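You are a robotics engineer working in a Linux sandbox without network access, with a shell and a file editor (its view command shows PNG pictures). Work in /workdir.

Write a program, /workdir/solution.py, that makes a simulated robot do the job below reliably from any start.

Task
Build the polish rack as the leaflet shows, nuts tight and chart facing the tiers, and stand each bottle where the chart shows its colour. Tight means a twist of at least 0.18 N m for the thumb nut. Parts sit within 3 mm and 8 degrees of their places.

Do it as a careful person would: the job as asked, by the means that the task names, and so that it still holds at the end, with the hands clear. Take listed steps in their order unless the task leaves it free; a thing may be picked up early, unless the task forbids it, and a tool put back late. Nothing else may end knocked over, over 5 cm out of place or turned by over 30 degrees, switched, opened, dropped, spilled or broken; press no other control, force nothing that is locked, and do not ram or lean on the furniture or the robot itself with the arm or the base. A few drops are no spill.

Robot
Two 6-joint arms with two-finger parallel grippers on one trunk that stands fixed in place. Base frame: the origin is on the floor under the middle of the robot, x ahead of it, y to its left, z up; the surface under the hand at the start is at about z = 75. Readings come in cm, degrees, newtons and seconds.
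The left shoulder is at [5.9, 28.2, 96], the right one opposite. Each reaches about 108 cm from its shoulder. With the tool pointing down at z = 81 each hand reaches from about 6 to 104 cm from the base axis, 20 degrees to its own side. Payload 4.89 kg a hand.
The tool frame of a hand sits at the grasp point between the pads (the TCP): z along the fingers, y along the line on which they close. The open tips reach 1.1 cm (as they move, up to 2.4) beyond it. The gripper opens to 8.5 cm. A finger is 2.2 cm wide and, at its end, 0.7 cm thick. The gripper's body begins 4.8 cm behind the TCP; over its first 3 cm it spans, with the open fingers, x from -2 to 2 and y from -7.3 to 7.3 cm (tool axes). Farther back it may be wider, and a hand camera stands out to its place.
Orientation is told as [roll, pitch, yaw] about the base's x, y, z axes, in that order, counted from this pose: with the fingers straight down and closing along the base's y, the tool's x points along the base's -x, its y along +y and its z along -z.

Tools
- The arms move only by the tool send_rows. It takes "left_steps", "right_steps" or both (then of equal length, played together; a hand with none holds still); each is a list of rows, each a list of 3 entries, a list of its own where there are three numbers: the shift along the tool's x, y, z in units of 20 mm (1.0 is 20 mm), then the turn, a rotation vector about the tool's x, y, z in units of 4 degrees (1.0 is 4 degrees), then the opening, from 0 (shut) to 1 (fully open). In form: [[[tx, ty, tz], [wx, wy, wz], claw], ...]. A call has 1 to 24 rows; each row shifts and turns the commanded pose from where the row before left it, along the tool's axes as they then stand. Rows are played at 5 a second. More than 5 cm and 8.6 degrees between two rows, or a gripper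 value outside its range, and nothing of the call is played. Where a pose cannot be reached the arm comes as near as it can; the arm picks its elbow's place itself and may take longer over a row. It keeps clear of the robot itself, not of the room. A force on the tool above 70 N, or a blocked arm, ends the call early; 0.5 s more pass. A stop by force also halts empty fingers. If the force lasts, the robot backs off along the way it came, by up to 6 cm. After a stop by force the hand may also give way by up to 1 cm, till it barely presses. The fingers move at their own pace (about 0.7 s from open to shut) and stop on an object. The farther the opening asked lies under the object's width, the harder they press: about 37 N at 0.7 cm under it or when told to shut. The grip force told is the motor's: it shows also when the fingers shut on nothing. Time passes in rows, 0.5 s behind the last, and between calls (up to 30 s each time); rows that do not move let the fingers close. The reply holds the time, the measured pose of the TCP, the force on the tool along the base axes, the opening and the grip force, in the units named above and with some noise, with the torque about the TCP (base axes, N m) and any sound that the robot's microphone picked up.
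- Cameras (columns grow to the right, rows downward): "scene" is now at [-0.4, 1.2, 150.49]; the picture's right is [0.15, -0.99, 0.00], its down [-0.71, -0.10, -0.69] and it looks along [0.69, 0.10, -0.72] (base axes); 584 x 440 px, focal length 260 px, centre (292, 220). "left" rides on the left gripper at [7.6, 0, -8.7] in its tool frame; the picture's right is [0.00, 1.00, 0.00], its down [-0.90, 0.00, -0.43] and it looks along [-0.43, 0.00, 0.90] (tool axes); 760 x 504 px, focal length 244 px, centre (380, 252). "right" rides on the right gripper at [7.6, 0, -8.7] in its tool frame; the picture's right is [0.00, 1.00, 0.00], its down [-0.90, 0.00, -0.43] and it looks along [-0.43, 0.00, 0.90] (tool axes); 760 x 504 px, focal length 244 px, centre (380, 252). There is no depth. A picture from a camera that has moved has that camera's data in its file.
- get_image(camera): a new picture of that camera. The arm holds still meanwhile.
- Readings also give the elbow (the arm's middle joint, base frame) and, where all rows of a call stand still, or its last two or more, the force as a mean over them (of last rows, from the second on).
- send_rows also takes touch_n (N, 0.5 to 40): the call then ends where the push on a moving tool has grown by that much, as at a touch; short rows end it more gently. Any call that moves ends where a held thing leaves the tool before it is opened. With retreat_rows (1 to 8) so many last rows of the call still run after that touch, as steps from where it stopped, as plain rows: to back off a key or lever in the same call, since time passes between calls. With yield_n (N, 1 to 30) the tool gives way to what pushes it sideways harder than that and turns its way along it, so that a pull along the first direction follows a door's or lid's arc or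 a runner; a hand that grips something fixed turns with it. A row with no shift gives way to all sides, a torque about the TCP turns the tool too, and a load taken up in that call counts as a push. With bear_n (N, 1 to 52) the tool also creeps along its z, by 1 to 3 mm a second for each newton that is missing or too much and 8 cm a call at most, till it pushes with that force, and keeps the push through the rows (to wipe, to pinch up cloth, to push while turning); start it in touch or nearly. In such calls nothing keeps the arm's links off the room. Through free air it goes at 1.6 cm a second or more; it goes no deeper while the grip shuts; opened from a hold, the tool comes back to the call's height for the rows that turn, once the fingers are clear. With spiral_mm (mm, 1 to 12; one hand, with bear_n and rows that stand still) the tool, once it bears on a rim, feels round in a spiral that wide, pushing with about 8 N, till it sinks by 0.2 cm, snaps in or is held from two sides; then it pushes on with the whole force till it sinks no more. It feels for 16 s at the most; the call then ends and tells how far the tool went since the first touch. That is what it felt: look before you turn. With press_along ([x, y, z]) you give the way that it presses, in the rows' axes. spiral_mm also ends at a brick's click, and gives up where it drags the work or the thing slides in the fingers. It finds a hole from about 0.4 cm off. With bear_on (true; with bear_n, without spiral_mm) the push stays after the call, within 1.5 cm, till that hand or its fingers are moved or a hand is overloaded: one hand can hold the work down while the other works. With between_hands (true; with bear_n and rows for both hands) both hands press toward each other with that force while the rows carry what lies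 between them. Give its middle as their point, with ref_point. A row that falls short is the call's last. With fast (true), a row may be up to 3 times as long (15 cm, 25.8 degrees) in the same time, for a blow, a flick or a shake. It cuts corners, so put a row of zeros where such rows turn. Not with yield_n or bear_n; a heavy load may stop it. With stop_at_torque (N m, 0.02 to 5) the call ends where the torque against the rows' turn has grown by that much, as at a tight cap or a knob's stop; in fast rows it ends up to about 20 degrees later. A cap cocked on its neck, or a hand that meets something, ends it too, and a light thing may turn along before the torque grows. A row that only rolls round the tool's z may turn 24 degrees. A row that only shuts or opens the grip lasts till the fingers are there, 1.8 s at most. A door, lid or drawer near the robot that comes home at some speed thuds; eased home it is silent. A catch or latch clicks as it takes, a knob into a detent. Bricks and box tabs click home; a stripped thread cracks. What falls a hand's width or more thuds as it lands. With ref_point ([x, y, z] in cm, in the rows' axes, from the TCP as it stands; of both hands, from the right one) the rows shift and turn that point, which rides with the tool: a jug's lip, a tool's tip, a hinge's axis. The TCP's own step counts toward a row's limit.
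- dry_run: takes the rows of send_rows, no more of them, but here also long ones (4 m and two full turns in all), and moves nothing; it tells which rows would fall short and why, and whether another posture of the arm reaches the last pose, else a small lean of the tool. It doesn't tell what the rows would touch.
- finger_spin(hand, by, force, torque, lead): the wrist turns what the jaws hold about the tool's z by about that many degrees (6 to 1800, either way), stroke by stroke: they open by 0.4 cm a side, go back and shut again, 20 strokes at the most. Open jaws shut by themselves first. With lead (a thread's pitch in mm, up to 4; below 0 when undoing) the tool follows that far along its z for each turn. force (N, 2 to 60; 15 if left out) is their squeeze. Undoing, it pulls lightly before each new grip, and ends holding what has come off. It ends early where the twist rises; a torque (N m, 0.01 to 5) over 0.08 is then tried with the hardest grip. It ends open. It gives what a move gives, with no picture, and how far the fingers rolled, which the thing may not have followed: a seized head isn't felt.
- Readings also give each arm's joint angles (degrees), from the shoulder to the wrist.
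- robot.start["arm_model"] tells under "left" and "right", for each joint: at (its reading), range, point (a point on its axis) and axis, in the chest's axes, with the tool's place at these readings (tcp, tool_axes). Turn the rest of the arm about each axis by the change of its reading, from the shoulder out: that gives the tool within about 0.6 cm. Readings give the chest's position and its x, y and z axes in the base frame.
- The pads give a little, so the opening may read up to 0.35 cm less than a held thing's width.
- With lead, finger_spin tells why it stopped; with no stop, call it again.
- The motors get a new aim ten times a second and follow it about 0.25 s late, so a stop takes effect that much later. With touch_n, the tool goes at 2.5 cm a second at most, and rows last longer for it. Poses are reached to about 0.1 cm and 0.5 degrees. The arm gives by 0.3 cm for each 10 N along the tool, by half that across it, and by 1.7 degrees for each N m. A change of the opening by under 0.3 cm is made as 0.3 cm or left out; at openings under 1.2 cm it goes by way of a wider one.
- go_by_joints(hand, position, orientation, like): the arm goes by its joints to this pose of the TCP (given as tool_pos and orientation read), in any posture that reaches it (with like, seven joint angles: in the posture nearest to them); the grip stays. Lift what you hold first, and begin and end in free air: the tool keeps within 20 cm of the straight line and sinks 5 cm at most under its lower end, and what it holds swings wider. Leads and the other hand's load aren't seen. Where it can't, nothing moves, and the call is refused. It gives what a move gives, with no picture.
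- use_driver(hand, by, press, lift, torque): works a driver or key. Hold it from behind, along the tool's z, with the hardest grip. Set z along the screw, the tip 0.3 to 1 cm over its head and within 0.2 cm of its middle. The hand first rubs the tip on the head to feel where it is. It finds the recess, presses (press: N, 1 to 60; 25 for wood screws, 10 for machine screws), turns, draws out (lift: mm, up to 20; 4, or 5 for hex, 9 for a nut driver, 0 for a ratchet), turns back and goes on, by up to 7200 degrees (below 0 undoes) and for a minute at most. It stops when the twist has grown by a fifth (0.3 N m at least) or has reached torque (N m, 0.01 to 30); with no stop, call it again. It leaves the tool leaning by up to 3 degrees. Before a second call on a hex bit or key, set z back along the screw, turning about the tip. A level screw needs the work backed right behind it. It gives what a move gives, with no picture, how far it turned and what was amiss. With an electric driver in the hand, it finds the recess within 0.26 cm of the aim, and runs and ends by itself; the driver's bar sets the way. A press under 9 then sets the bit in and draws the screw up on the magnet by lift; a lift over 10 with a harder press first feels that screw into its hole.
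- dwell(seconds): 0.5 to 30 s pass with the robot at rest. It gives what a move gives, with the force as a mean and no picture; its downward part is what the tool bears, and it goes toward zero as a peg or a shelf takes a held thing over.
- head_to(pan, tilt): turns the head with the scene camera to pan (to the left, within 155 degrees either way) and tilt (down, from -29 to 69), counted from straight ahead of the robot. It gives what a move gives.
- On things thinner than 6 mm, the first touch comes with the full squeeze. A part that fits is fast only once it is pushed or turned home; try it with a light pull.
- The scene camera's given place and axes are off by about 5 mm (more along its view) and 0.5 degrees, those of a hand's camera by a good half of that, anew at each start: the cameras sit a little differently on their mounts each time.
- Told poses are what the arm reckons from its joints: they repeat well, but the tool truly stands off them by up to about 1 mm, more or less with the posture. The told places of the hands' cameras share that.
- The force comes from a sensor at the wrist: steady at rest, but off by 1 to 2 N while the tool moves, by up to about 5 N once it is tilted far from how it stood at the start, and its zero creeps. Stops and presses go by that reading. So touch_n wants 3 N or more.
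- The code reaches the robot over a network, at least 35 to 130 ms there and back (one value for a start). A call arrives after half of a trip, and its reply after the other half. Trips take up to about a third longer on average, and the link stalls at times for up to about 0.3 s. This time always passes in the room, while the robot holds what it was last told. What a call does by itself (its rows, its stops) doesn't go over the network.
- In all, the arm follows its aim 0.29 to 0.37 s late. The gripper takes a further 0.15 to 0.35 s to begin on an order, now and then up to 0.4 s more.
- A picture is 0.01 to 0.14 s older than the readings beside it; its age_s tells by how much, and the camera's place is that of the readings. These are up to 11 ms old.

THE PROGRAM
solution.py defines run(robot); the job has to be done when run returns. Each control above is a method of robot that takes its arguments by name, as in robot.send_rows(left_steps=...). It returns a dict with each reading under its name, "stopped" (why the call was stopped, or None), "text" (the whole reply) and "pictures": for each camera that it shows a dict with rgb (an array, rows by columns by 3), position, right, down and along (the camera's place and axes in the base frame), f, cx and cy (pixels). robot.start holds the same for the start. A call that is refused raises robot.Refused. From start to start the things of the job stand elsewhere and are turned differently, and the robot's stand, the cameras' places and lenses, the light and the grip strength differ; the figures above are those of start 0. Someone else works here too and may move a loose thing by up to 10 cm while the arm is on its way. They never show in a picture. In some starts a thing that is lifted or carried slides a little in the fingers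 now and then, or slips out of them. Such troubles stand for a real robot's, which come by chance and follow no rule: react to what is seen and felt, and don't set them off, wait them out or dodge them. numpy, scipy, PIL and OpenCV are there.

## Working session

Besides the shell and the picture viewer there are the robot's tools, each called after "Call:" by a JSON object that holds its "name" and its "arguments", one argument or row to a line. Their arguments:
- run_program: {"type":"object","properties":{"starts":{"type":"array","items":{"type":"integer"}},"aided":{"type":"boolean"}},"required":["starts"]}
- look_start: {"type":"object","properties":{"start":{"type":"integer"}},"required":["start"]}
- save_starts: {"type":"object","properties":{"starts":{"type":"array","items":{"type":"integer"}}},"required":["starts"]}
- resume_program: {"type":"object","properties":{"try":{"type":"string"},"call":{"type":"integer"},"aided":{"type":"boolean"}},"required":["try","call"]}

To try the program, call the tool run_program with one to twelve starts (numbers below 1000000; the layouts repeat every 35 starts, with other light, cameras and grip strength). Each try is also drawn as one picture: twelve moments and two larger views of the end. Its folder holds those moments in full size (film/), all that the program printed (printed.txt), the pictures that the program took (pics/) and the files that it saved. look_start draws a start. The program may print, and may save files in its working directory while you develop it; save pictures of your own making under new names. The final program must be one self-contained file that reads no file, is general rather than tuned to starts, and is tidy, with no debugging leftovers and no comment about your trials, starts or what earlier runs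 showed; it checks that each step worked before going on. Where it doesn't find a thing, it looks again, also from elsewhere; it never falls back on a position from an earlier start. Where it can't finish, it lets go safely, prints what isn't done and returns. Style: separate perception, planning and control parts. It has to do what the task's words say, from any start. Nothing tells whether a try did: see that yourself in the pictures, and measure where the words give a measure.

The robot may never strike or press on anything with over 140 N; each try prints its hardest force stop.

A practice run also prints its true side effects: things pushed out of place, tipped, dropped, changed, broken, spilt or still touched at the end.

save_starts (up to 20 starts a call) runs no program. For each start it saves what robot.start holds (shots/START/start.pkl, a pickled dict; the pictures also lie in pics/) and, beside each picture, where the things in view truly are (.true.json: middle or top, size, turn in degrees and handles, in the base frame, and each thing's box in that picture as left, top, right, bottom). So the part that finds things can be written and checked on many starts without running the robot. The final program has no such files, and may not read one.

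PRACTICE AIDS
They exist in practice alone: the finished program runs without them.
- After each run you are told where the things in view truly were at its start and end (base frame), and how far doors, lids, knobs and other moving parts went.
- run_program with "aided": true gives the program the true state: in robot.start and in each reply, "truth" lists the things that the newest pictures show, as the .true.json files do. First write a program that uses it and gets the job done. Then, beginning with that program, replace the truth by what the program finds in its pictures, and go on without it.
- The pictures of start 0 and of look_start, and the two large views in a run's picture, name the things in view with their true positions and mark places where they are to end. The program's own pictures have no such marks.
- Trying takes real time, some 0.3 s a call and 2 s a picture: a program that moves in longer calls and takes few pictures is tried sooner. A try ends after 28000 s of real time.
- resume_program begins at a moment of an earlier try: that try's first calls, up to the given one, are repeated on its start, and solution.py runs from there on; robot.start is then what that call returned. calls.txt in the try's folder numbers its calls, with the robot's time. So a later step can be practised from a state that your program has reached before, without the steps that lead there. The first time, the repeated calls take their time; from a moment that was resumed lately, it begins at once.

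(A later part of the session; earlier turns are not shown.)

```bash
cd /workdir && cat tools_run.py && cat tmp/w2.py && cat tmp/x1.py && sed -n 275,335p runs/019_start55/log.txt | cut -c1-220
```

```text
# offline access to a dev run: R=Run('013_start5'); R.view(call), R.scene(call), R.job(call)
exec(open('/workdir/devlib.py').read())
SH={s.name:s for s in (BASE,SIDE,TIER,CHART,NUT,BOTTLE,*FIXTURES)}
class Run:
    def __init__(s,name):
        s.dir=f'/workdir/runs/{name}'; s.tape=pickle.load(open(s.dir+'/tape.pkl','rb'))
        try: s.states=pickle.load(open(s.dir+'/states.pkl','rb'))
        except FileNotFoundError: s.states=[]
    def state(s,call): return ([x for x in s.states if x['call']<=call] or s.states[:1])[-1]
    def readings(s,call):
        r={}
        for _,_,x in s.tape[:call+1]:
            if isinstance(x,dict): r.update(x)
        return r
    def job(s,call):
        import types
        j=Job(types.SimpleNamespace(start=s.readings(call),Refused=Exception)); st=s.state(call)
        j.scene.items=[Item(SH[a],p.copy(),c,seat=se) for a,p,c,se in st['items']]
        for a,(e,t) in zip(j.arms,st['mounts']): a.mount.error=e; a.mount.table_tone=t
        return j
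    def pics(s): return [i for i,(n,k,r) in enumerate(s.tape) if n=='get_image']
    def view(s,call,job=None):
        from PIL import Image
        job=job or s.job(call); side=s.tape[call][1]['camera']; j=s.job(call); arm=getattr(j,side)
        f=sorted(glob.glob(f'{s.dir}/pics/*.png'),key=lambda f:int(os.path.basename(f).split('_')[0]))[3+s.pics().index(call)]; d=dict(s.tape[call][2]['pictures'][side]); d['rgb']=np.array(Image.open(f).convert('RGB'))
        v=View(d,getattr(job,side).mount,arm.pose,arm.opening); v.side=side; v.call=call; return v
def crop(v,P,half=110,zoom=2):
    c=v.project(np.array([P]))[0][0].astype(int); im=np.clip(v.rgb[...,::-1],0,255).astype(np.uint8)
    im=cv2.copyMakeBorder(im,400,400,400,400,cv2.BORDER_CONSTANT); c=np.clip(c,-200,900)+400
    return cv2.resize(im[c[1]-half:c[1]+half,c[0]-half:c[0]+half],None,fx=zoom,fy=zoom,interpolation=cv2.INTER_CUBIC)
def sheet(ims,cols,name='/workdir/tmp/a.png'):
    h=max(i.shape[0] for i in ims); w=max(i.shape[1] for i in ims); rows=-(-len(ims)//cols); o=np.zeros((rows*h,cols*w,3),np.uint8)
    for k,i in enumerate(ims): o[k//cols*h:k//cols*h+i.shape[0],k%cols*w:k%cols*w+i.shape[1]]=i
    cv2.imwrite(name,o)
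def sp(T): return (step_between(np.eye(4),T)*[1,1,1,57.3,57.3,57.3]).round(2).tolist()
def held_truth(R,c,word='polish'):
    r=R.tape[c][2]; side=R.tape[c][1]['camera']; j=R.job(c); a=getattr(j,side); T=a.pose
    ts=[t for t in r.get('truth',[]) if word in t['name']]
    if not ts: return None
    t=min(ts,key=lambda t:np.linalg.norm(T[:3,3]-t['centre'])); return t,transform(inverse(T),np.array(t['centre'])),a
def replay_job(name):
    """A job whose look_around hands out the recorded views that were taken at the asked places."""
    import types
    from PIL import Image
    R=Run(name); fs=sorted(glob.glob(f'{R.dir}/pics/*.png'),key=lambda f:int(os.path.basename(f).split('_')[0]))
    start=dict(R.tape[0][2]); start['pictures']={c:dict(p,rgb=np.array(Image.open([f for f in fs[:3] if c in os.path.basename(f)][0]).convert('RGB'))) for c,p in start['pictures'].items()}
    j=Job(types.SimpleNamespace(start=start,Refused=Exception)); pool=[]; rd={}
    k=3
    for c,(n,kw,r) in enumerate(R.tape[:90]):
        if isinstance(r,dict): rd.update(r)
        if n=='get_image':
            side=kw['camera']; a=Arm(Link(types.SimpleNamespace(start=rd)),side); pool.append((side,a.pose,a.opening,dict(r['pictures'][side]),fs[k],c)); k+=1
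    j.views=[]
    def look_from(arm,poses,opening=None):
        out=[]
        for p in poses:
            for e in pool:
                if e[0]==arm.side and np.linalg.norm((e[1]-p)[:2,3])<1.5 and turn_between(e[1],p)<5:
                    v=View(dict(e[3],rgb=np.array(Image.open(e[4]).convert('RGB'))),arm.mount,e[1],e[2]); v.side=e[0]; v.call=e[5]; out.append(v); pool.remove(e) if False else None; break
        j.views+=out; return out
    j.look_from=look_from; j.park=lambda a:None; j.R=R
    return j
exec(open('/workdir/tools_run.py').read())
import re
for name in sys.argv[1:]:
    R=Run(name); L=open(R.dir+'/log.txt').read().split('\n')
    cur=None
    for l in L:
        m=re.search(r'=====\s(\w+) bottle',l)
        if m: cur=m.group(1)
        if 'plan bottle' in l: pl=l
        m=re.match(r'\[(\d+) .*measure_load slip (\[.*?\]) s=([\d.]+)',l)
        if m and cur:
            c=int(m.group(1)); h=held_truth(R,c)
            if not h: print(c,'none'); continue
            t,loc,a=h
            gc=re.search(r'c=([\d.]+) w=([\d.]+)',pl).groups()
            print(name[4:],c,cur,gc,'true centre in tool',loc.round(2),'tilt',t['tilt'],'hand',round(tilt_of(a.pose@POINTING_DOWN),1),'slip',m.group(2),m.group(3))
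exec(open('/workdir/tools_run.py').read())
R=Run(sys.argv[1])
for c in map(int,sys.argv[2:]):
    n,k,r=R.tape[c]
    if isinstance(r,str): print(c,n,r); continue
    side='left' if 'left_steps' in k else 'right'
    print(c,n,{a:(len(b) if 'steps' in a else b) for a,b in k.items()},r.get('time'),r.get('stopped'),r.get(side+'_tool_pos'),r.get(side+'_orientation'),r.get(side+'_gripper_width'),r.get(side+'_grip_force'),[l for l in r.get('text','').split('\n') if 'heard' in l or 'sound' in l])
[452 905s]  take F[0.8, -1.2, -2.2] M[0.15, 0.07, 0.02] o1.72 
[453 905s]  fit_held [0.02, 0.0, 0.01, 0.0, -0.0, -0.0] s=0.67 
[455 908s]  measure_load slip [0.06, -0.0, 0.05, -0.02, -0.2, 0.01] s=0.52 F[1.3, -1.2, -1.4] M[0.15, 0.16, 0.04] o1.72 
[455 908s]  track_rack True [-0.03, -0.02, 0.02, -0.0, 0.0, 0.02] 
[457 913s]  follow STOP stopped in row 12 (right hand): the force on the tool changed by as mu F[1.5, -1.4, -0.2] M[0.19, 0.19, 0.06] o1.72 
[457 913s]  lower_to True h=-0.04 F[1.5, -1.4, -0.2] M[0.19, 0.19, 0.06] o1.72 
[457 913s]  insert True off [0.02, -0.04, -0.04, -0.09, -0.06, -0.2] 
[460 916s]  track_rack True [0.01, 0.0, 0.01, -0.0, 0.0, 0.06] 
[460 916s]  sighting yellow bottle 0.79 
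[460 916s] >attempt ===== orange bottle
[460 916s]  plan bottle orange [44.94, -2.67, 75.9] [0.0, 0.0, 0.0] s=0.83 right c=0.1 w=1.6 ['yaw 0 lean 0 gap 2.0', 'yaw 0 lean 0 gap 0.9'] 
[464 920s]  confirm True bottle orange [44.83, -2.66, 76.25] [-0.13, 0.49, -0.0] s=0.81 moved [-0.1, 0.01, 0.35, -0.13, 0.49, -0.0] 
[468 927s]  take F[1.4, -1.6, -1.8] M[0.19, 0.23, -0.01] o1.72 
[469 927s]  fit_held [0.0, -0.0, 0.0, -0.01, -0.0, 0.0] s=0.48 
[471 930s]  measure_load slip [-0.04, 0.0, 0.02, 0.01, 0.09, -0.0] s=0.76 F[1.7, -1.5, -0.8] M[0.2, 0.26, -0.01] o1.68 
[471 930s]  track_rack True [0.02, 0.01, -0.0, -0.0, 0.0, -0.04] 
[473 933s]  follow STOP stopped in row 6 (right hand): the force on the tool changed by as muc F[0.9, -1.7, -0.1] M[0.24, 0.15, 0.01] o1.68 
[473 933s]  lower_to True h=1.74 F[0.9, -1.7, -0.1] M[0.24, 0.15, 0.01] o1.68 
[474 950s]  press_down (8, 3) {'spiral_mm': 3} z=80.39 F[-0.8, -4.0, 5.7] M[-0.01, 0.29, -0.06] o1.68 
[474 950s]  insert False off [-0.03, -0.02, 1.51, -0.55, -0.18, 0.89] 
[475 950s]  measure_load slip [-0.02, 0.01, -0.58, -0.0, 0.09, 0.0] s=0.65 F[-0.8, -4.0, 5.7] M[-0.01, 0.29, -0.06] o1.68 
[475 950s]  track_rack True [0.04, -0.0, 0.01, 0.0, 0.0, -0.05] 
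[478 953s]  measure_load slip [-0.02, -0.0, -0.63, 0.0, 0.09, 0.0] s=0.41 F[1.0, -1.3, -1.5] M[0.16, 0.15, -0.01] o1.68 
[478 953s]  track_rack True [-0.01, -0.01, 0.0, -0.0, 0.0, -0.0] 
[480 957s]  follow STOP stopped in row 10 (right hand): the force on the tool changed by as mu F[1.0, -1.3, 0.4] M[0.16, 0.18, 0.04] o1.68 
[480 957s]  lower_to True h=0.87 F[1.0, -1.3, 0.4] M[0.16, 0.18, 0.04] o1.68 
[481 974s]  press_down (8, 3) {'spiral_mm': 5} z=79.41 F[0.7, 0.3, 3.6] M[0.27, 0.08, 0.04] o1.68 
[481 974s]  insert False off [-0.61, 0.15, 0.53, 0.04, -0.09, 0.55] 
[482 974s] !!measure_load the orange bottle does not sit in the fingers as it should
[482 974s] >recover .
[482 974s] >put_down [44.8 -2.7 76.2]
[484 977s] !!measure_load the orange bottle does not sit in the fingers as it should
[484 977s] >put_down [57.4 -4.2 75.9]
[486 980s] !!measure_load the orange bottle does not sit in the fingers as it should
[486 980s] >put_down [51.4 -4.2 75.9]
[488 982s] !!measure_load the orange bottle does not sit in the fingers as it should
[488 982s] >put_down [45.4 -4.2 75.9]
[490 983s] !!measure_load the orange bottle does not sit in the fingers as it should
[490 983s] >put_down [ 57.4 -20.7  75.9]
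[492 986s] !!measure_load the orange bottle does not sit in the fingers as it should
[492 986s] >put_down [61.1 33.4 75.9]
[492 986s] !!put_down the right hand has no clear way
[492 986s] >put_down [55.1 33.4 75.9]
[495 994s] !!measure_load the orange bottle does not sit in the fingers as it should
[495 994s] >put_down [49.1 33.4 75.9]
[497 995s] !!measure_load the orange bottle does not sit in the fingers as it should
[497 995s] >put_down [58.1 37.9 75.9]
[497 995s] !!put_down the right hand has no clear way
[498 999s]  follow STOP stopped in row 17 (right hand): the force on the tool changed by as mu F[1.5, -1.4, -0.2] M[0.17, 0.22, 0.01] o1.68 
[498 999s] >lose bottle orange [49.22, 33.34, 75.68] [-0.1, -0.11, -0.0] s=0.12
[500 1002s] >attempt ===== orange bottle
[500 1002s] >search [49.2 33.3 79.3]
[508 1015s]  find_lacking True lacking [] 
[508 1015s]  search True 
[508 1015s]  plan bottle orange [50.91, 33.26, 75.9] [0.0, 0.0, 0.07] s=0.88 left c=0.0 w=1.6 ['yaw 0 lean 12 gap 2.0', 'yaw 0 lean 12 gap 0.9'] 
[512 1020s]  confirm True bottle orange [50.91, 33.22, 75.9] [-0.0, 0.0, 0.07] s=0.82 moved [-0.0, -0.03, 0.0, -0.0, -0.0, -0.0] 
[516 1027s]  take F[0.3, -0.6, -0.8] M[0.07, 0.04, 0.01] o1.68 
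[517 1027s]  fit_held [0.02, -0.0, 0.01, -0.0, 0.0, 0.0] s=0.75 
[519 1031s]  measure_load slip [-0.04, -0.0, -0.04, -0.01, -0.09, 0.0] s=0.66 F[0.3, -0.3, -0.5] M[0.03, 0.04, 0.02] o1.68 
[519 1031s]  track_rack True [0.06, 0.02, -0.04, -0.0, 0.0, -0.04] 
[521 1035s]  follow STOP stopped in row 12 (left hand): the force on the tool changed by as muc F[0.1, -0.3, 0.9] M[0.03, 0.01, 0.02] o1.68 
```

```bash
cd /workdir && cat dev/p5_planning.py
```

```text
# =============================================================================
# Planning
# =============================================================================

class Kinematics:
    """One arm's chain of joints, as the robot describes it."""

    def __init__(self, model, chest):
        self.moving = [index for index, (low, high) in enumerate(model["range"]) if high > low]
        self.rest = np.array(model["at"])[self.moving]
        self.limits = np.array(model["range"])[self.moving]
        self.points = transform(chest, np.array(model["point"])[self.moving])
        self.axes = unit(np.array(model["axis"])[self.moving] @ chest[:3, :3].T)
        self.tool = chest @ pose_from_axes(model["tcp"], *model["tool_axes"])

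    def chain(self, joints):
        """The joints' points and axes, and the tool's pose."""
        turns = Rotation.from_rotvec(self.axes * np.radians(joints - self.rest)[:, None]).as_matrix()
        moved, points, axes = np.eye(4), [], []
        for point, axis, rotation in zip(self.points, self.axes, turns):
            points.append(transform(moved, point))
            axes.append(moved[:3, :3] @ axis)
            link = shift(*(point - rotation @ point))
            link[:3, :3] = rotation
            moved = moved @ link
        return np.array(points), np.array(axes), moved @ self.tool

    def solve(self, pose, joints):
        """The joint angles near the given ones that reach the pose; None where there are none."""
        for _ in range(25):
            points, axes, tool = self.chain(joints)
            error = (step_between(tool, pose).reshape(2, 3) @ tool[:3, :3].T * [[1], [30]]).ravel()
            if np.abs(error).max() < 0.1:
                inside = (joints > self.limits[:, 0] + 3) & (joints < self.limits[:, 1] - 3)
                return joints if inside.all() else None
            jacobian = np.vstack([np.cross(axes, place_of(tool) - points).T, 30 * axes.T])
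            step = np.degrees(np.linalg.solve(jacobian.T @ jacobian + np.eye(6), jacobian.T @ error))
            joints = joints + step / max(1, np.abs(step).max() / 25)
        return None

    def link_points(self, joints):
        """Points along the middle of the forearm and of the wrist's three housings, and the wrist's corners."""
        points, _, tool = self.chain(joints)
        corners = points[3], points[4], transform(tool, (0, 0, (points[4] - place_of(tool)) @ tool[:3, 2])), points[5]
        housings = [np.linspace(start - HOUSING_OVERHANG * unit(end - start), end, 6)
                    for start, end in itertools.pairwise(corners)]
        return np.concatenate([np.linspace(points[2], points[3], 12), *housings]), np.array(corners)


ELBOW, LEAST_BEND, MOST_BEND = 2, 22, 146
HOUSING_OVERHANG, LINK_GAP, LEAST_WRIST_X = 3.5, 6.3, 25.0
CARRY_Z = TRAY_Z + BOTTLE_HEIGHT + 2


def swept_points(poses, opening, load=None):
    """The points of a hand, and of its load, at these poses."""
    points = hand_points(round(opening, 1))
    if load is not None:
        points = np.concatenate([points, load])
    return np.concatenate([transform(pose, points) for pose in poses])


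def hand_clearance(poses, opening, obstacles, load=None):
    """The least gap to the obstacles and the table for a hand, with the points of its load, at these poses."""
    swept = swept_points(poses, opening, load)
    return min(clearance(swept, obstacles), swept[:, 2].min() - TABLE_Z)


def lifted_clear(pose, opening, obstacles, load=None, gap=1.2):
    """The pose, raised as far as it takes to keep the gap to the obstacles."""
    while hand_clearance([pose], opening, obstacles, load) < gap:
        pose = raised(pose, 1.0)
    return pose


def tool_pose(position, yaw, lean=(0, 0, 0)):
    """A hand that points down, is turned by yaw and then leant by a rotation vector in radians."""
    return pose_from_step(np.r_[position, lean]) @ turn(Z, yaw) @ POINTING_DOWN


def yaw_and_lean(pose):
    back = -pose[:3, 2]
    lean = unit(np.cross(Z, back)) * np.radians(angle_between(Z, back))
    return yaw_of(pose_from_step(np.r_[0, 0, 0, -lean]) @ pose @ POINTING_DOWN), lean


def line_between(start, end, long_way=False, spacing=4.0, turning=7.5):
    """The poses along a straight move, without the start."""
    (first_yaw, first_lean), (last_yaw, last_lean) = yaw_and_lean(start), yaw_and_lean(end)
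    swing = wrapped(last_yaw - first_yaw)
    if long_way:
        swing -= 360 * np.sign(swing)
    degrees = np.hypot(swing, np.degrees(np.linalg.norm(last_lean - first_lean)))
    count = int(max(1, np.ceil(distance(start, end) / spacing), np.ceil(degrees / turning)))
    return [tool_pose(place_of(start) + share * (place_of(end) - place_of(start)), first_yaw + share * swing,
                      first_lean + share * (last_lean - first_lean)) for share in np.arange(1, count + 1) / count]


def joints_after(kinematics, joints, path, obstacles=()):
    """The joint angles at the path's end; None if the arm cannot follow it or its links would touch something."""
    for pose in path[3:-1:4] + path[-1:]:
        joints = kinematics.solve(pose, joints)
        if joints is None:
            return None
        links, wrist = kinematics.link_points(joints)
        gap = min(clearance(links, obstacles, LINK_GAP), links[:, 2].min() - TABLE_Z)
        if gap < LINK_GAP or wrist[:3, 0].min() < LEAST_WRIST_X:
            return None
    return joints


def joints_at(kinematics, joints, start, goal, obstacles):
    """The joint angles at the goal, if the arm can turn there one way round or the other and stand there; else None."""
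    for long_way in (False, True):
        end = joints_after(kinematics, joints, line_between(start, goal, long_way))
        if end is not None:
            return joints_after(kinematics, end, [goal], obstacles)
    return None


@dataclass
class Route:
    """A way up, the rest of the way, and the joint angles at its end."""
    up: list
    onward: list
    joints: np.ndarray


def plan_hop(kinematics, joints, start, goal, opening, obstacles, load):
    """The lowest route up, across and down that keeps clear of the obstacles; None if there is none."""
    short = np.linalg.norm((place_of(goal) - place_of(start))[:2]) < 10 and turn_between(start, goal) < 30
    at_ends = min(2.0, *(hand_clearance([pose], opening, obstacles, load) - 0.2 for pose in (start, goal)))
    lower, higher = sorted((start[2, 3], goal[2, 3]))
    for height in (lower, *np.arange(lower + 3, higher, 3), *np.arange(higher, higher + 30, 2.0)):
        margin = 2.5 if not short else at_ends if height == lower else max(at_ends, 1.0)
        over_start, over_goal = (raised(pose, max(0.0, height - pose[2, 3])) for pose in (start, goal))
        up = [*line_between(start, over_start), over_start] if distance(start, over_start) > 0.01 else []
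        down = [over_goal, *line_between(over_goal, goal)] if distance(goal, over_goal) > 0.01 else []
        for long_way in (False,) if short else (False, True):
            swept = swept_points(line_between(over_start, over_goal, long_way, spacing=1.5, turning=6.0), opening, load)
            if swept[:, 2].min() < (TABLE_Z + margin if short else CARRY_Z) or clearance(swept, obstacles) < margin:
                break
            across = line_between(over_start, over_goal, long_way, spacing=3.0 if short else 4.0)
            end = joints_after(kinematics, joints, up, obstacles)
            if end is None:
                return None
            for leg in (across, down):
                end = None if end is None else joints_after(kinematics, end, leg, obstacles)
            if end is not None:
                return Route(up, across + down, end)
    return None


def plan_route(kinematics, joints, start, goal, opening, obstacles, load=None):
    """A clear route; near the end of the arm's reach it may lead by gates nearer to the shoulder. None if there is none."""
    def gates(pose):
        ways = unit((kinematics.points[0] - place_of(pose)) * (1, 1, 0)), -X
        poses = [shift(*9 * way) @ pose for way in ways]
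        return [[]] + [[gate] for gate in poses if hand_clearance([gate], opening, obstacles, load) > 0.5]

    for leaving, arriving in sorted(itertools.product(gates(start), gates(goal)), key=lambda pair: len(sum(pair, []))):
        route = None
        for first, second in itertools.pairwise([start, *leaving, *arriving, goal]):
            hop = plan_hop(kinematics, route.joints if route else joints, first, second, opening, obstacles, load)
            route = hop if None in (hop, route) else Route(route.up, [*route.onward, first, *hop.up, *hop.onward], hop.joints)
            if route is None:
                break
        else:
            return route
    return None


@dataclass(frozen=True, eq=False)
class Grasp:
    """The tool's pose in a part's axes, the part's width there, and the opening with which the hand comes."""
    tool: np.ndarray
    width: float
    opening: float
    cost: float


def grasp_at(tips, turned, width, opening, cost=0.0):
    """A grasp with the finger tips at a point; the hand comes from above and closes along y before it is turned."""
    return Grasp(shift(*tips) @ turned @ shift(z=tip_reach(width)) @ POINTING_DOWN, width, opening, cost)


def bottle_grasps():
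    """Grasps on the cap or the body, along the bottle or aslant; a lean below zero is toward the camera."""
    leans = {-12: 0.0, 0: 0.05, 12: 0.2, -25: 0.3, 25: 0.4, -45: 0.6, -60: 0.8, 45: 0.9, 60: 1.0, -75: 1.2, 75: 1.3,
             -90: 1.4, 90: 1.5}
    for lean, cost in leans.items():
        sine, cosine = np.sin(np.radians(abs(lean))), np.cos(np.radians(lean))
        for lowest, radius, beyond, spare, extra in ((4.4, CAP_RADIUS, 0.85, 1.5, 0.0), (4.4, CAP_RADIUS, 0.6, 0.8, 0.6),
                                                     (1.8, BOTTLE_RADIUS, 0.85, 1.0, 1.0)):
            aside = (beyond - 1.1 * cosine) * -np.sign(lean) * (abs(lean) > 30)
            yield grasp_at((aside, 0, lowest + 1.1 * sine), turn(Y, lean), 2 * radius, 2 * radius + spare, cost + extra)


GRASPS = {
    SIDE: [grasp_at((2.0, 0, 5.2), turn(Z, yaw), SIDE_THICKNESS, 3.2, cost) for yaw, cost in ((0, 0.0), (180, 0.6))],
    TIER: [grasp_at((0, y, z), turn(Z, 90), 2 * TIER_HALF[0], opening, abs(y) / 4 + 2 * (z - 0.45) + 0.6 * (5.8 - opening))
           for y in (0, 2.3, -2.3, 4.6, -4.6) for z in (0.45, 0.9) for opening in (5.8, 5.0)],
    CHART: [grasp_at((0, -2 * np.sin(np.radians(lean)), 6.2 + abs(lean) / 50), turn(X, -lean) @ turn(Z, yaw),
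                     2 * PANEL_HALF[0], 2.6, abs(lean) / 25)
            for lean in (0, 20, -20, 35, -35) for yaw in (90, -90)],
    NUT: [grasp_at((0, 0, 0.7), np.eye(4), 2.65, opening, cost) for opening, cost in ((4.0, 0.0), (3.4, 0.5))],
    BOTTLE: list(bottle_grasps()),
}
SPINS = {SIDE: [0], CHART: [0], TIER: [0, 180], NUT: range(0, 360, 15), BOTTLE: range(0, 360, 15)}
NUT_SWING = 45
UPRIGHT, LYING = np.eye(4), shift(z=BOTTLE_RADIUS) @ turn(Y, 90) @ shift(z=-BOTTLE_HEIGHT / 2)
LIFT, HOVER, STANDOFF = 2.5, 4.0, 5.5


def is_fallen(item):
    return item.shape is BOTTLE and tilt_of(item.pose) > 10


def like_poses(shape, pose):
    """The poses in which a part looks and fits the same; a fallen bottle's come with a level y axis first."""
    if is_fallen(Item(shape, pose)):
        pose = pose_along(place_of(pose), pose[:3, 2], Z)
    return [pose @ turn(Z, spin) for spin in SPINS[shape]]


def stance_gap(tools, opening, obstacles):
    """The least gap to the obstacles for a hand that comes straight down to these poses; trays are merely not entered."""
    low = swept_points(tools, opening)
    over_floor = min(low[:, 2].min() - TABLE_Z, clearance(low, [item for item in obstacles if item.shape is TRAY]))
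    swept = np.concatenate([low + rise * Z for rise in (0.0, 1.5, 3.0, 5.0)])
    gap = clearance(swept, [item for item in obstacles if item.shape is not TRAY], enough=2.0)
    return gap if over_floor > 0.15 else min(gap, 2 * over_floor - 0.3)


def hidden_share(item, tool, obstacles):
    """How much of the item the obstacles hide from a hand that hovers over this pose."""
    eye, core = place_of(raised(tool, HOVER) @ CAMERA_IN_TOOL), transform(item.pose, item.shape.core)
    core = np.concatenate([core, core + HOVER * Z])
    tall = [other for other in obstacles if other.shape in (SIDE, CHART, LEAFLET)]
    return np.any([np.zeros(len(core), bool), *(hidden_by(other, eye, core, 0.3) for other in tall)], axis=0).mean()


@dataclass
class Stance:
    """A part's pose as the hand takes or places it, the cost of that, and the arm's joint angles just above."""
    pose: np.ndarray
    cost: float
    joints: np.ndarray


@dataclass(frozen=True)
class Limits:
    """What a transfer has to keep to: the hand's gap to other things, and its lean and swing where it sets down."""
    gap: float = 0.2
    lean: float = 68.0
    swing: int = 0


def best_stance(arm, shape, poses, grasp, obstacles, limits, budget=np.inf):
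    """The best of a part's poses for this grasp; None if none is within the budget."""
    rated = []
    for pose in poses:
        tool = pose @ grasp.tool
        yaw, lean = yaw_and_lean(tool)
        if np.degrees(np.linalg.norm(lean)) < limits.lean:
            rated.append((0.8 * (lean @ lean) + abs(yaw) / 600 + 3 * abs(tool[2, 1]), pose))
    best = None
    for cost, pose in sorted(rated, key=lambda entry: entry[0]):
        if cost >= budget:
            break
        angles = np.linspace(-limits.swing, limits.swing, limits.swing // 9 + 1)
        tools = [pose @ turn(Z, angle) @ grasp.tool for angle in angles]
        gap = stance_gap(tools, grasp.opening, obstacles)
        cost += 3 * np.exp(-2 * gap)
        if gap < limits.gap or cost >= budget:
            continue
        cost += 4 * hidden_share(Item(shape, pose), tools[-1], obstacles)
        joints = joints_at(arm.kinematics, arm.joints, arm.aim, raised(tools[-1], STANDOFF), obstacles)
        if cost >= budget or joints is None or not LEAST_BEND < joints[ELBOW] < MOST_BEND:
            continue
        nearby = line_between(tools[-1], tools[0]), [tools[-1] @ shift(z=-STANDOFF)]
        if all(joints_after(arm.kinematics, joints, path, obstacles) is not None for path in nearby):
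            best, budget = Stance(pose, cost, joints), cost - 0.05
    return best


@dataclass
class Transfer:
    """How a part is taken from one pose to another."""
    grasp: Grasp
    start: np.ndarray
    goal: np.ndarray


def plan_transfer(arm, item, goals, obstacles, limits, tried=()):
    """The best way for the arm to bring the item to one of the goals; None if there is none.

    A grasp counts as worse for each time that it has been tried in vain.
    """
    shape, choices, budget = item.shape, [], 14.0
    starts, goals = like_poses(shape, item.pose), [pose for goal in goals for pose in like_poses(shape, goal)]
    for grasp in sorted(GRASPS[shape], key=lambda grasp: grasp.cost):
        cost = grasp.cost + 0.4 * tried.count(grasp) ** 2
        if all(angle_between((goal @ grasp.tool)[:3, 2], -Z) > limits.lean for goal in goals):
            continue
        taking = best_stance(arm, shape, starts, grasp, obstacles, Limits(limits.gap), budget - cost)
        placing = taking and best_stance(arm, shape, goals, grasp, obstacles, limits, budget - cost - taking.cost)
        if placing:
            choices.append((cost + taking.cost + placing.cost, grasp, taking, placing))
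            budget = min(budget, choices[-1][0] + 0.5)
    for _, grasp, taking, placing in sorted(choices, key=lambda choice: choice[0])[:3]:
        lifted, hovering = raised(taking.pose, LIFT), raised(placing.pose @ turn(Z, limits.swing), HOVER + 0.5)
        load = transform(inverse(grasp.tool), surface_points(shape))
        if plan_route(arm.kinematics, taking.joints, lifted @ grasp.tool, hovering @ grasp.tool, grasp.width, obstacles, load):
            return Transfer(grasp, taking.pose, placing.pose)
    return None


def free_spots(shape, rest, tray, obstacles):
    """A few poses on a tray in which a part, resting so, is farthest from other things."""
    solid = [item for item in obstacles if item.shape is not TRAY]
    points = transform(rest, surface_points(shape)[::3])
    is_round = shape in (NUT, BOTTLE) and abs(rest[2, 2]) > 0.9
    border = 1.5 if shape in (TIER, CHART) else -1.0 if is_round else -3.0
    spots = []
    for x, y in itertools.product(*(np.arange(2.5 - half, half - 2.4, 1.5) for half in TRAY_HALF)):
        for yaw in (0,) if is_round else (0, 90, 180, 270):
            pose = tray.pose @ level_pose((x, y, 0), yaw)
            if (np.abs(transform(level_pose((x, y, 0), yaw), points)[:, :2]) < np.add(TRAY_HALF, border)).all():
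                spots.append((clearance(transform(pose, points), solid, enough=6.0), pose @ rest))
    chosen = []
    for room, spot in sorted(spots, key=lambda entry: -entry[0] + 0.02 * distance(entry[1], shift(62, 0, TRAY_Z))):
        if room > 1.2 and all(distance(spot, other) > 5 or turn_between(spot, other) > 45 for other in chosen):
            chosen.append(spot)
    return chosen[:4 if is_round else 8]


def lookouts(centre, places, side="left"):
    """Hand poses for looking down from places (x, y, height, yaw) about a centre; mirrored for the right hand."""
    sign = 1 if side == "left" else -1
    return [tool_pose((centre[0] + x, centre[1] + sign * y, TABLE_Z + height), sign * yaw) for x, y, height, yaw in places]
```

```bash
cd /workdir && cat dev/p3_fit.py && sed -n 1,602p dev/p4_find.py | grep -n "def \|^class " 
```

```text
# =============================================================================
# Perception: pictures, and fitting a part's edges to them
# =============================================================================

@dataclass(eq=False)
class Item:
    """A part and where it is; once it is built in, its seat is its pose in the base's axes."""
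    shape: Shape
    pose: np.ndarray
    colour: str = ""
    support: float = 0.0
    seat: np.ndarray | None = None

    @property
    def place(self):
        return place_of(self.pose)

    @property
    def middle(self):
        return transform(self.pose, bounding_ball(self.shape)[0])

    @property
    def points(self):
        return transform(self.pose, surface_points(self.shape))

    @property
    def materials(self):
        return self.shape.materials or (self.colour,)

    def __str__(self):
        return f"{self.colour} {self.shape.name}".strip()


class Mount:
    """How far a camera truly sits from its stated place, in its own axes, and the tone in which it shows the table."""

    def __init__(self):
        self.error = np.eye(4)
        self.table_tone = np.array([0.08, -0.18, 5.35])


# Tones are logarithms of red / green, blue / green and brightness, counted from the table's tone.
PAINTS = {
    "red": (0.89, 0.12, -0.27), "orange": (0.54, -0.62, -0.1), "yellow": (0.1, -0.93, -0.07),
    "green": (-0.54, -0.45, -0.47), "teal": (-0.85, 0.11, -0.45), "blue": (-0.27, 0.74, -0.44),
    "purple": (0.34, 0.75, -0.58), "pink": (0.38, 0.32, -0.03), "black": (0.02, 0.07, -1.3)}
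SURFACES = [
    ("white", (-0.05, 0.11, 0.08)), ("white", (-0.05, 0.12, -0.32)), ("table", (0.0, 0.0, 0.0)),
    ("table", (0.05, -0.06, -0.14)), ("table", (0.05, -0.09, -0.58)), ("wood", (0.17, -0.25, -0.14)),
    ("wood", (0.25, -0.37, -0.39)), ("wood", (0.24, -0.31, -0.84)), ("wood", (0.22, -0.17, -1.14)),
    ("brass", (0.18, -0.65, -0.4)), ("brass", (0.18, -0.5, -0.94)), ("other", (0.21, 0.08, -0.09)),
    ("other", (0.64, 0.37, -0.44))]
BASE_TONE = (0.167, -0.266, -0.105)
TONE_WEIGHTS = np.array([1, 1, 0.3])
GLOSS = np.array([-0.02, 0.08, -0.04])
MATERIALS = [*PAINTS, *dict(SURFACES), "glare"]


def tone_of(log_rgb):
    return np.stack([log_rgb[..., 0] - log_rgb[..., 1], log_rgb[..., 2] - log_rgb[..., 1], log_rgb.max(axis=-1)], axis=-1)


@functools.cache
def material_table():
    """The material that lies nearest to each tone, on a grid of 0.04 from -2 up."""
    glossy = [(name, 0.7 * np.array(tone) + 0.3 * GLOSS) for name, tone in PAINTS.items()]
    names, tones = zip(*PAINTS.items(), *glossy, *SURFACES)
    grid = np.moveaxis(np.indices((100, 100, 100)), 0, -1) * 0.04 - 1.98
    nearest = cKDTree(np.array(tones) * TONE_WEIGHTS).query(grid * TONE_WEIGHTS)[1]
    return np.array([MATERIALS.index(name) for name in names], np.uint8)[nearest]


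class View:
    """A picture with its camera; for a hand's camera, also with what the fingers hide."""

    def __init__(self, picture, mount, tool=None, opening=FULL_OPENING):
        self.rgb = np.asarray(picture["rgb"], np.float32)
        self.log_rgb = np.log(self.rgb + 12)
        self.mount = mount
        self.stated = pose_from_axes(picture["position"], picture["right"], picture["down"], picture["along"])
        self.focal = picture["f"]
        self.centre = np.array([picture["cx"], picture["cy"]]) - 0.5
        self.tool = tool
        self.open = np.zeros(self.rgb.shape[:2], np.uint8)
        self.open[3:-3, 3:-3] = 1
        if tool is not None:
            for block in finger_blocks(opening):
                self.hide(transform(tool, block.reshape(-1, 3)))

    @property
    def camera(self):
        return self.stated @ self.mount.error

    @property
    def eye(self):
        return place_of(self.camera)

    def materials(self):
        """Each pixel's number in MATERIALS."""
        tones = tone_of(cv2.GaussianBlur(self.log_rgb, None, 0.7)) - self.mount.table_tone
        cells = np.clip((tones + 2) / 0.04, 0, 99).astype(int)
        numbers = material_table()[cells[..., 0], cells[..., 1], cells[..., 2]]
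        numbers[(self.rgb[..., :2].min(axis=-1) > 228) & (self.rgb[..., 2] > 150)] = MATERIALS.index("glare")
        return numbers

    def forget_materials(self):
        vars(self).pop("materials", None)

    def project(self, points):
        """Pixels and depths of points."""
        local = transform(inverse(self.camera), points)
        depth = local[..., 2]
        return self.centre + self.focal * local[..., :2] / np.maximum(depth, 0.5)[..., None], depth

    def rays(self, pixels):
        slopes = (np.asarray(pixels, float) - self.centre) / self.focal
        return unit(np.concatenate([slopes, np.ones_like(slopes[..., :1])], axis=-1) @ self.camera[:3, :3].T)

    def hide(self, points):
        hull = cv2.convexHull(np.round(self.project(points)[0]).astype(np.int32))
        cv2.fillConvexPoly(self.open, hull, 0)
        cv2.polylines(self.open, [hull], True, 0, 5)

    @staticmethod
    def sample(pixels, image, interpolation=cv2.INTER_LINEAR):
        flat = np.asarray(pixels, np.float32).reshape(-1, 2)
        padded = np.zeros((len(flat) // 512 + 1, 512, 2), np.float32)
        padded.reshape(-1, 2)[:len(flat)] = flat
        values = cv2.remap(image, padded, None, interpolation, borderMode=cv2.BORDER_CONSTANT)
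        return values.reshape(-1, *image.shape[2:])[:len(flat)].reshape(*np.shape(pixels)[:-1], *image.shape[2:])

    def shows(self, points):
        pixels, depth = self.project(points)
        return (self.sample(pixels, self.open, cv2.INTER_NEAREST) > 0) & (depth > 1)


def hidden_by(item, eye, points, margin):
    """Which points the item's solids, grown by the margin, hide from the eye."""
    into_item = inverse(item.pose)
    start = transform(into_item, eye)
    span = transform(into_item, points) - start
    span[np.abs(span) < 1e-9] = 1e-9
    hidden = np.zeros(len(points), bool)
    for low, high in item.shape.boxes:
        first, second = (low - margin - start) / span, (high + margin - start) / span
        enter, leave = np.minimum(first, second).max(axis=1), np.maximum(first, second).min(axis=1)
        hidden |= (enter < leave) & (enter < 1) & (leave > 0)
    for centre, profile in item.shape.lathes:
        offset = (start - centre)[:2]
        closest = -(span[:, :2] @ offset) / (span[:, :2] ** 2).sum(axis=1)
        for (bottom, lower), (top, upper) in zip(profile, profile[1:]):
            first, second = (bottom - start[2]) / span[:, 2], (top + min(margin, 0) - start[2]) / span[:, 2]
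            enter, leave = np.maximum(np.minimum(first, second), 0), np.minimum(np.maximum(first, second), 1)
            miss = np.linalg.norm(offset + span[:, :2] * np.clip(closest, enter, leave)[:, None], axis=1)
            hidden |= (enter < leave) & (miss < min(lower, upper) + margin)
    return hidden


def lathe_outline(centre, profile, eye):
    """Edge rows for the outline of a turned solid as the eye sees it."""
    toward = (eye - centre) * (1, 1, 0)
    reach = max(np.linalg.norm(toward), 1e-6)
    front, across = toward / reach, np.cross(Z, toward / reach)
    rows = []
    for (bottom, lower), (top, upper) in zip(profile, profile[1:]):
        slope = (upper - lower) / (top - bottom)
        for share in np.arange(0.5, (count := max(1, round((top - bottom) / 0.22)))) / count:
            z, radius = bottom + share * (top - bottom), lower + share * (upper - lower)
            cosine = (radius + slope * (eye[2] - z)) / reach
            for sign in (1, -1) if abs(cosine) < 0.9 else ():
                outward = cosine * front + sign * np.sqrt(1 - cosine ** 2) * across
                rows.append((centre + radius * outward + z * Z, unit(Z + slope * outward), -outward))
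    for (z, radius), whole in ((profile[0], False), (profile[-1], eye[2] > profile[-1, 0])):
        for angle in np.linspace(0, 2 * np.pi, int(10 + 20 * radius), endpoint=False) if radius > 0.5 else ():
            outward = np.cos(angle) * front + np.sin(angle) * across
            facing = np.cos(angle) * reach > radius
            if whole or facing == ((z == profile[0, 0]) == (eye[2] > z)):
                rows.append((centre + radius * outward + z * Z, np.cross(Z, outward), -outward))
    edges = np.zeros((len(rows), 7, 3))
    edges[:, :3] = np.reshape(rows, (-1, 3, 3))
    return edges


def visible_edges(view, item, blockers=()):
    """The item's edge points that the view can show: their numbers, places, picture normals and known contrast."""
    eye = transform(inverse(item.pose), view.eye)
    edges = np.concatenate([item.shape.edges, *(lathe_outline(*lathe, eye) for lathe in item.shape.lathes)])
    points = transform(item.pose, edges[:, 0])
    pixels, _ = view.project(points)

    def picture_step(vectors):
        return (view.project(points + 0.01 * vectors @ item.pose[:3, :3].T)[0] - pixels) * 100

    along = picture_step(edges[:, 1])
    normals = unit(along[:, ::-1] * (1, -1))
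    widths = [(picture_step(edges[:, column]) * normals).sum(axis=1) for column in (2, 4)]
    normals *= np.where(widths[0] < 0, -1, 1)[:, None]
    facing = [((eye - edges[:, 0]) * edges[:, column]).sum(axis=1) > 0 for column in (3, 5)]
    usable = view.shows(points) & (facing[0] | facing[1] | ~edges[:, 3].any(axis=1))
    usable &= np.linalg.norm(along, axis=1) > 1.5
    for seen, width in zip(facing, widths):
        usable &= ~(seen & (np.abs(width) < 3.5) & (np.abs(width) > 0.4))
    usable &= ~hidden_by(item, view.eye, points, -0.06)
    for other in blockers:
        if other is not item:
            usable &= ~hidden_by(other, view.eye, points, 0.08)
    numbers = np.flatnonzero(usable)
    return numbers, points[numbers], normals[numbers], (edges[numbers, 6, 0] > 0) & facing[0][numbers]


def search_edges(view, pixels, normals, rising, reach):
    """Offset along each normal to the best edge within reach, and that edge's strength."""
    offsets = np.arange(-reach - 3, reach + 3.1, 0.5)
    lines = pixels[:, None] + offsets[None, :, None] * normals[:, None]
    sideways = normals[:, None, ::-1] * (1, -1)
    profile = sum(view.sample(lines + k * sideways, view.rgb, cv2.INTER_CUBIC) for k in (-0.8, 0, 0.8)) / 3
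    slope = ndimage.gaussian_filter1d(profile.reshape(*lines.shape[:2], -1), 1.6, axis=1, order=1, mode="nearest") * 2
    strength = np.sqrt((slope ** 2).mean(axis=2))
    peak = np.zeros(strength.shape, bool)
    peak[:, 1:-1] = (strength[:, 1:-1] >= strength[:, :-2]) & (strength[:, 1:-1] > strength[:, 2:])
    peak &= (np.abs(offsets) <= reach) & (~rising[:, None] | (slope.sum(axis=2) > 0))
    peak &= view.sample(lines, view.open, cv2.INTER_NEAREST) > 0
    merit = peak * strength * np.exp(-(offsets / reach) ** 2)
    rows, best = np.arange(len(pixels)), np.clip(merit.argmax(axis=1), 1, len(offsets) - 2)
    before, at, after = (strength[rows, best + k] for k in (-1, 0, 1))
    fraction = np.clip(0.5 * (before - after) / np.minimum(before - 2 * at + after, -1e-6), -1, 1)
    return offsets[best] + 0.5 * fraction, at * (merit.max(axis=1) > 0)


def freedom(x=1e3, y=1e3, z=1e3, roll=1e3, pitch=1e3, yaw=1e3):
    """The stiffness that lets a fit move a part about so far (cm, degrees) along and about its own axes."""
    return np.diag(1 / np.array([x, y, z, *np.radians([roll, pitch, yaw])]) ** 2)


def freedom_about(frame, stiffness):
    """The same for a freedom that is meant along and about the axes of a frame, given in the part's axes."""
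    rotation = frame[:3, :3].T
    change = np.block([[rotation, rotation @ np.cross(place_of(frame), np.eye(3))], [np.zeros((3, 3)), rotation]])
    return change.T @ stiffness @ change


FREE = freedom()
FLAT = freedom(z=0.004, roll=0.01, pitch=0.01)
LEVEL = freedom(roll=0.01, pitch=0.01)
MOUNT_FREEDOM = freedom(0.1, 0.1, 0.1, 0.2, 0.2, 0.2)
COARSE_TO_FINE = (9, 9, 6, 4, 3, 2, 2, 2)
FINE = (4, 3, 2, 2, 2)


def fit(items, views, freedoms, reaches=COARSE_TO_FINE, blockers=(), mount=None):
    """Moves the items (and the camera mount, if given) till their edges lie on those in the views.

    Each item's support becomes the share of its visible edges that were found.
    """
    anchors = [item.pose.copy() for item in items]
    size = 6 * len(items) + 6
    stiffness = block_diag(*freedoms, MOUNT_FREEDOM)
    for reach in reaches:
        normal_matrix, gradient = stiffness.copy(), np.zeros(size)
        gradient[:-6] = np.concatenate([step_between(item.pose, anchor) for item, anchor in zip(items, anchors)])
        gradient[-6:] = step_between(mount.error, np.eye(4)) if mount else 0
        gradient = stiffness @ gradient
        for index, item in enumerate(items):
            found = total = 0
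            columns = np.r_[6 * index:6 * index + 6, size - 6:size]
            for view in views:
                _, points, normals, rising = visible_edges(view, item, [*items, *blockers])
                if len(points) < 6:
                    continue
                offsets, strength = search_edges(view, view.project(points)[0], normals, rising, reach)
                found += np.sum((strength > 2.5) & (np.abs(offsets) < 1.0))
                total += len(points)
                weights = np.clip((strength - 1.5) / 10, 0, 1) / (1 + (offsets / (0.2 * reach)) ** 2)
                slopes = edge_slopes(view, item, points, normals)
                slopes[:, 6:] *= view.mount is mount
                normal_matrix[np.ix_(columns, columns)] += slopes.T @ (slopes * weights[:, None])
                gradient[columns] += slopes.T @ (weights * offsets)
            item.support = found / max(total, 30)
        steps = np.linalg.solve(normal_matrix, gradient).reshape(-1, 6)
        for item, step in zip(items, steps):
            item.pose = item.pose @ pose_from_step(step)
        if mount:
            mount.error = mount.error @ pose_from_step(steps[-1])


def edge_slopes(view, item, points, normals):
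    """Pixels that each edge point moves along its normal per unit step of the item, and of the camera."""
    local = transform(inverse(view.camera), points)
    in_camera = np.column_stack([normals, -(normals * local[:, :2]).sum(axis=1) / local[:, 2]])
    in_camera *= view.focal / local[:, 2:]
    in_item = in_camera @ view.camera[:3, :3].T @ item.pose[:3, :3]
    lever = transform(inverse(item.pose), points)
    return np.column_stack([in_item, np.cross(lever, in_item), -in_camera, -np.cross(local, in_camera)])


5:class Area:
8:    def __init__(self, centre, half_x, half_y, step=0.25):
13:    def points(self, z):
16:    def samples(self, z):
19:    def grown(self, margin):
23:def material_shares(views, points, groups):
36:def edge_field(views, area, z):
64:def edge_template(shape, rest):
82:def likely_poses(shape, rest, views, area, count, yaws):
116:def balance_colours(views, points, known_tone=(0, 0, 0)):
132:def bottle_probes():
134:    def shell(gap):
143:def bottle_in_votes(votes, corner, step, seed):
158:def likely_bottles(colours, views, area):
172:def nearest_views(item, views, count=5):
178:def material_match(item, views, blockers):
192:def lowest_z(item):
196:def upright_frame(item):
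201:def resting_heights(item, known):
207:def refine(item, views, blockers):
234:def overlaps(item, others):
239:def sureness(item, match):
245:def credit(item, views, known):
254:def sighting(item, view, known, leeway=0.5):
276:def find_parts(shape, rests, count, views, area, known):
294:def find_bottles(colours, views, area, known):
312:def warmth_map(views, area):
322:def find_tray(load, views):
345:def holders_of(sides):
350:def dot_votes(chart, views, blockers):
366:def face_print(chart, views, blockers):
374:def read_chart(chart, views, blockers):
383:def textured_points(views):
403:def find_leaflet(views):
424:def calibrate(mount, views, base, parts):
435:    def base_pose(steps):
438:    def misses(steps):
450:def cap_contrast(pose, view):
463:def cap_sag(pose, view):
471:def fit_held(item, view, known):
491:def rack_shape(parts):
504:class Scene:
509:    def __init__(self):
512:    def of_shape(self, shape):
515:    def loose(self, shape, colour=""):
518:    def without(self, *left_out):
522:    def base(self):
526:    def built(self):
530:    def frame(self):
535:    def lacking_colours(self):
538:    def lacking(self, shape):
541:    def find_lacking(self, views, area, shapes=(TIER, CHART, SIDE, BOTTLE, NUT)):
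550:    def confirm(self, item, views):
556:    def unseen(self, views, built=False):
567:    def forget_unseen(self, views):
570:    def on_base(self):
575:    def rack(self):
578:    def put_rack(self, pose):
582:    def build_in(self, item, seat):
585:    def track_rack(self, views):
593:    def find_rack(self, views, area):
```

```bash
cd /workdir && python3 tmp/w2.py 019_start55 | cut -c1-220 | tail -22
```

```text
start55 309 black ('0.0', '1.6') true centre in tool [0.2  0.03 3.4 ] tilt 1 hand 12.0 slip [0.0, -0.0, -0.01, -0.01, -0.1, 0.01] 0.62
start55 325 pink ('0.0', '1.6') true centre in tool [ 0.22 -0.01  3.44] tilt 0 hand 12.0 slip [-0.01, 0.01, -0.02, 0.02, -0.1, -0.01] 0.51
start55 341 purple ('2.5', '2.8') true centre in tool [ 0.66 -0.02  1.71] tilt 90 hand 0.2 slip [-0.5, -0.06, -0.01, 0.14, 4.62, -0.01] 0.86
start55 356 purple ('1.0', '1.6') true centre in tool [-1.63  0.05  3.18] tilt 4 hand 59.7 slip [0.12, 0.03, 0.31, -0.0, -2.5, -0.0] 0.97
start55 361 purple ('1.0', '1.6') true centre in tool [-1.54  0.02  3.3 ] tilt 91 hand 27.4 slip [0.03, -0.02, 0.18, 0.02, -1.78, 0.01] 0.90
start55 376 purple ('0.8', '1.6') true centre in tool [ 1.65 -0.12  3.23] tilt 2 hand 60.3 slip [0.16, -0.09, 0.01, -0.06, 0.3, 0.01] 0.80
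start55 391 purple ('0.0', '1.6') true centre in tool [ 0.2  -0.01  3.39] tilt 0 hand 12.0 slip [0.04, 0.01, -0.0, 0.02, 0.1, -0.01] 0.79
start55 407 blue ('0.0', '1.6') true centre in tool [ 0.2  -0.04  3.36] tilt 0 hand 12.3 slip [-0.02, 0.0, 0.06, 0.01, 0.2, -0.0] 0.70
start55 423 teal ('0.0', '1.6') true centre in tool [ 0.2  -0.03  3.39] tilt 1 hand 12.1 slip [0.03, -0.0, -0.02, -0.01, 0.2, 0.0] 0.77
start55 439 green ('0.1', '1.6') true centre in tool [-0.01  0.04  3.16] tilt 1 hand 0.2 slip [-0.02, -0.0, 0.03, -0.01, -0.2, 0.0] 0.72
start55 455 yellow ('0.0', '1.6') true centre in tool [ 0.12 -0.05  3.37] tilt 1 hand 11.9 slip [0.06, -0.0, 0.05, -0.02, -0.2, 0.01] 0.52
start55 471 orange ('0.1', '1.6') true centre in tool [-0.15  0.04  3.59] tilt 0 hand 0.1 slip [-0.04, 0.0, 0.02, 0.01, 0.09, -0.0] 0.76
start55 475 orange ('0.1', '1.6') true centre in tool [-0.4   0.05  3.56] tilt 11 hand 0.7 slip [-0.02, 0.01, -0.58, -0.0, 0.09, 0.0] 0.65
start55 478 orange ('0.1', '1.6') true centre in tool [-0.31  0.01  3.51] tilt 11 hand 0.2 slip [-0.02, -0.0, -0.63, 0.0, 0.09, 0.0] 0.41
start55 519 orange ('0.0', '1.6') true centre in tool [0.27 0.02 3.39] tilt 0 hand 12.0 slip [-0.04, -0.0, -0.04, -0.01, -0.09, 0.0] 0.66
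start55 536 red ('0.1', '1.6') true centre in tool [-0.08  0.    3.2 ] tilt 1 hand 0.3 slip [0.16, 0.0, 0.01, -0.0, -0.3, 0.0] 0.74
```

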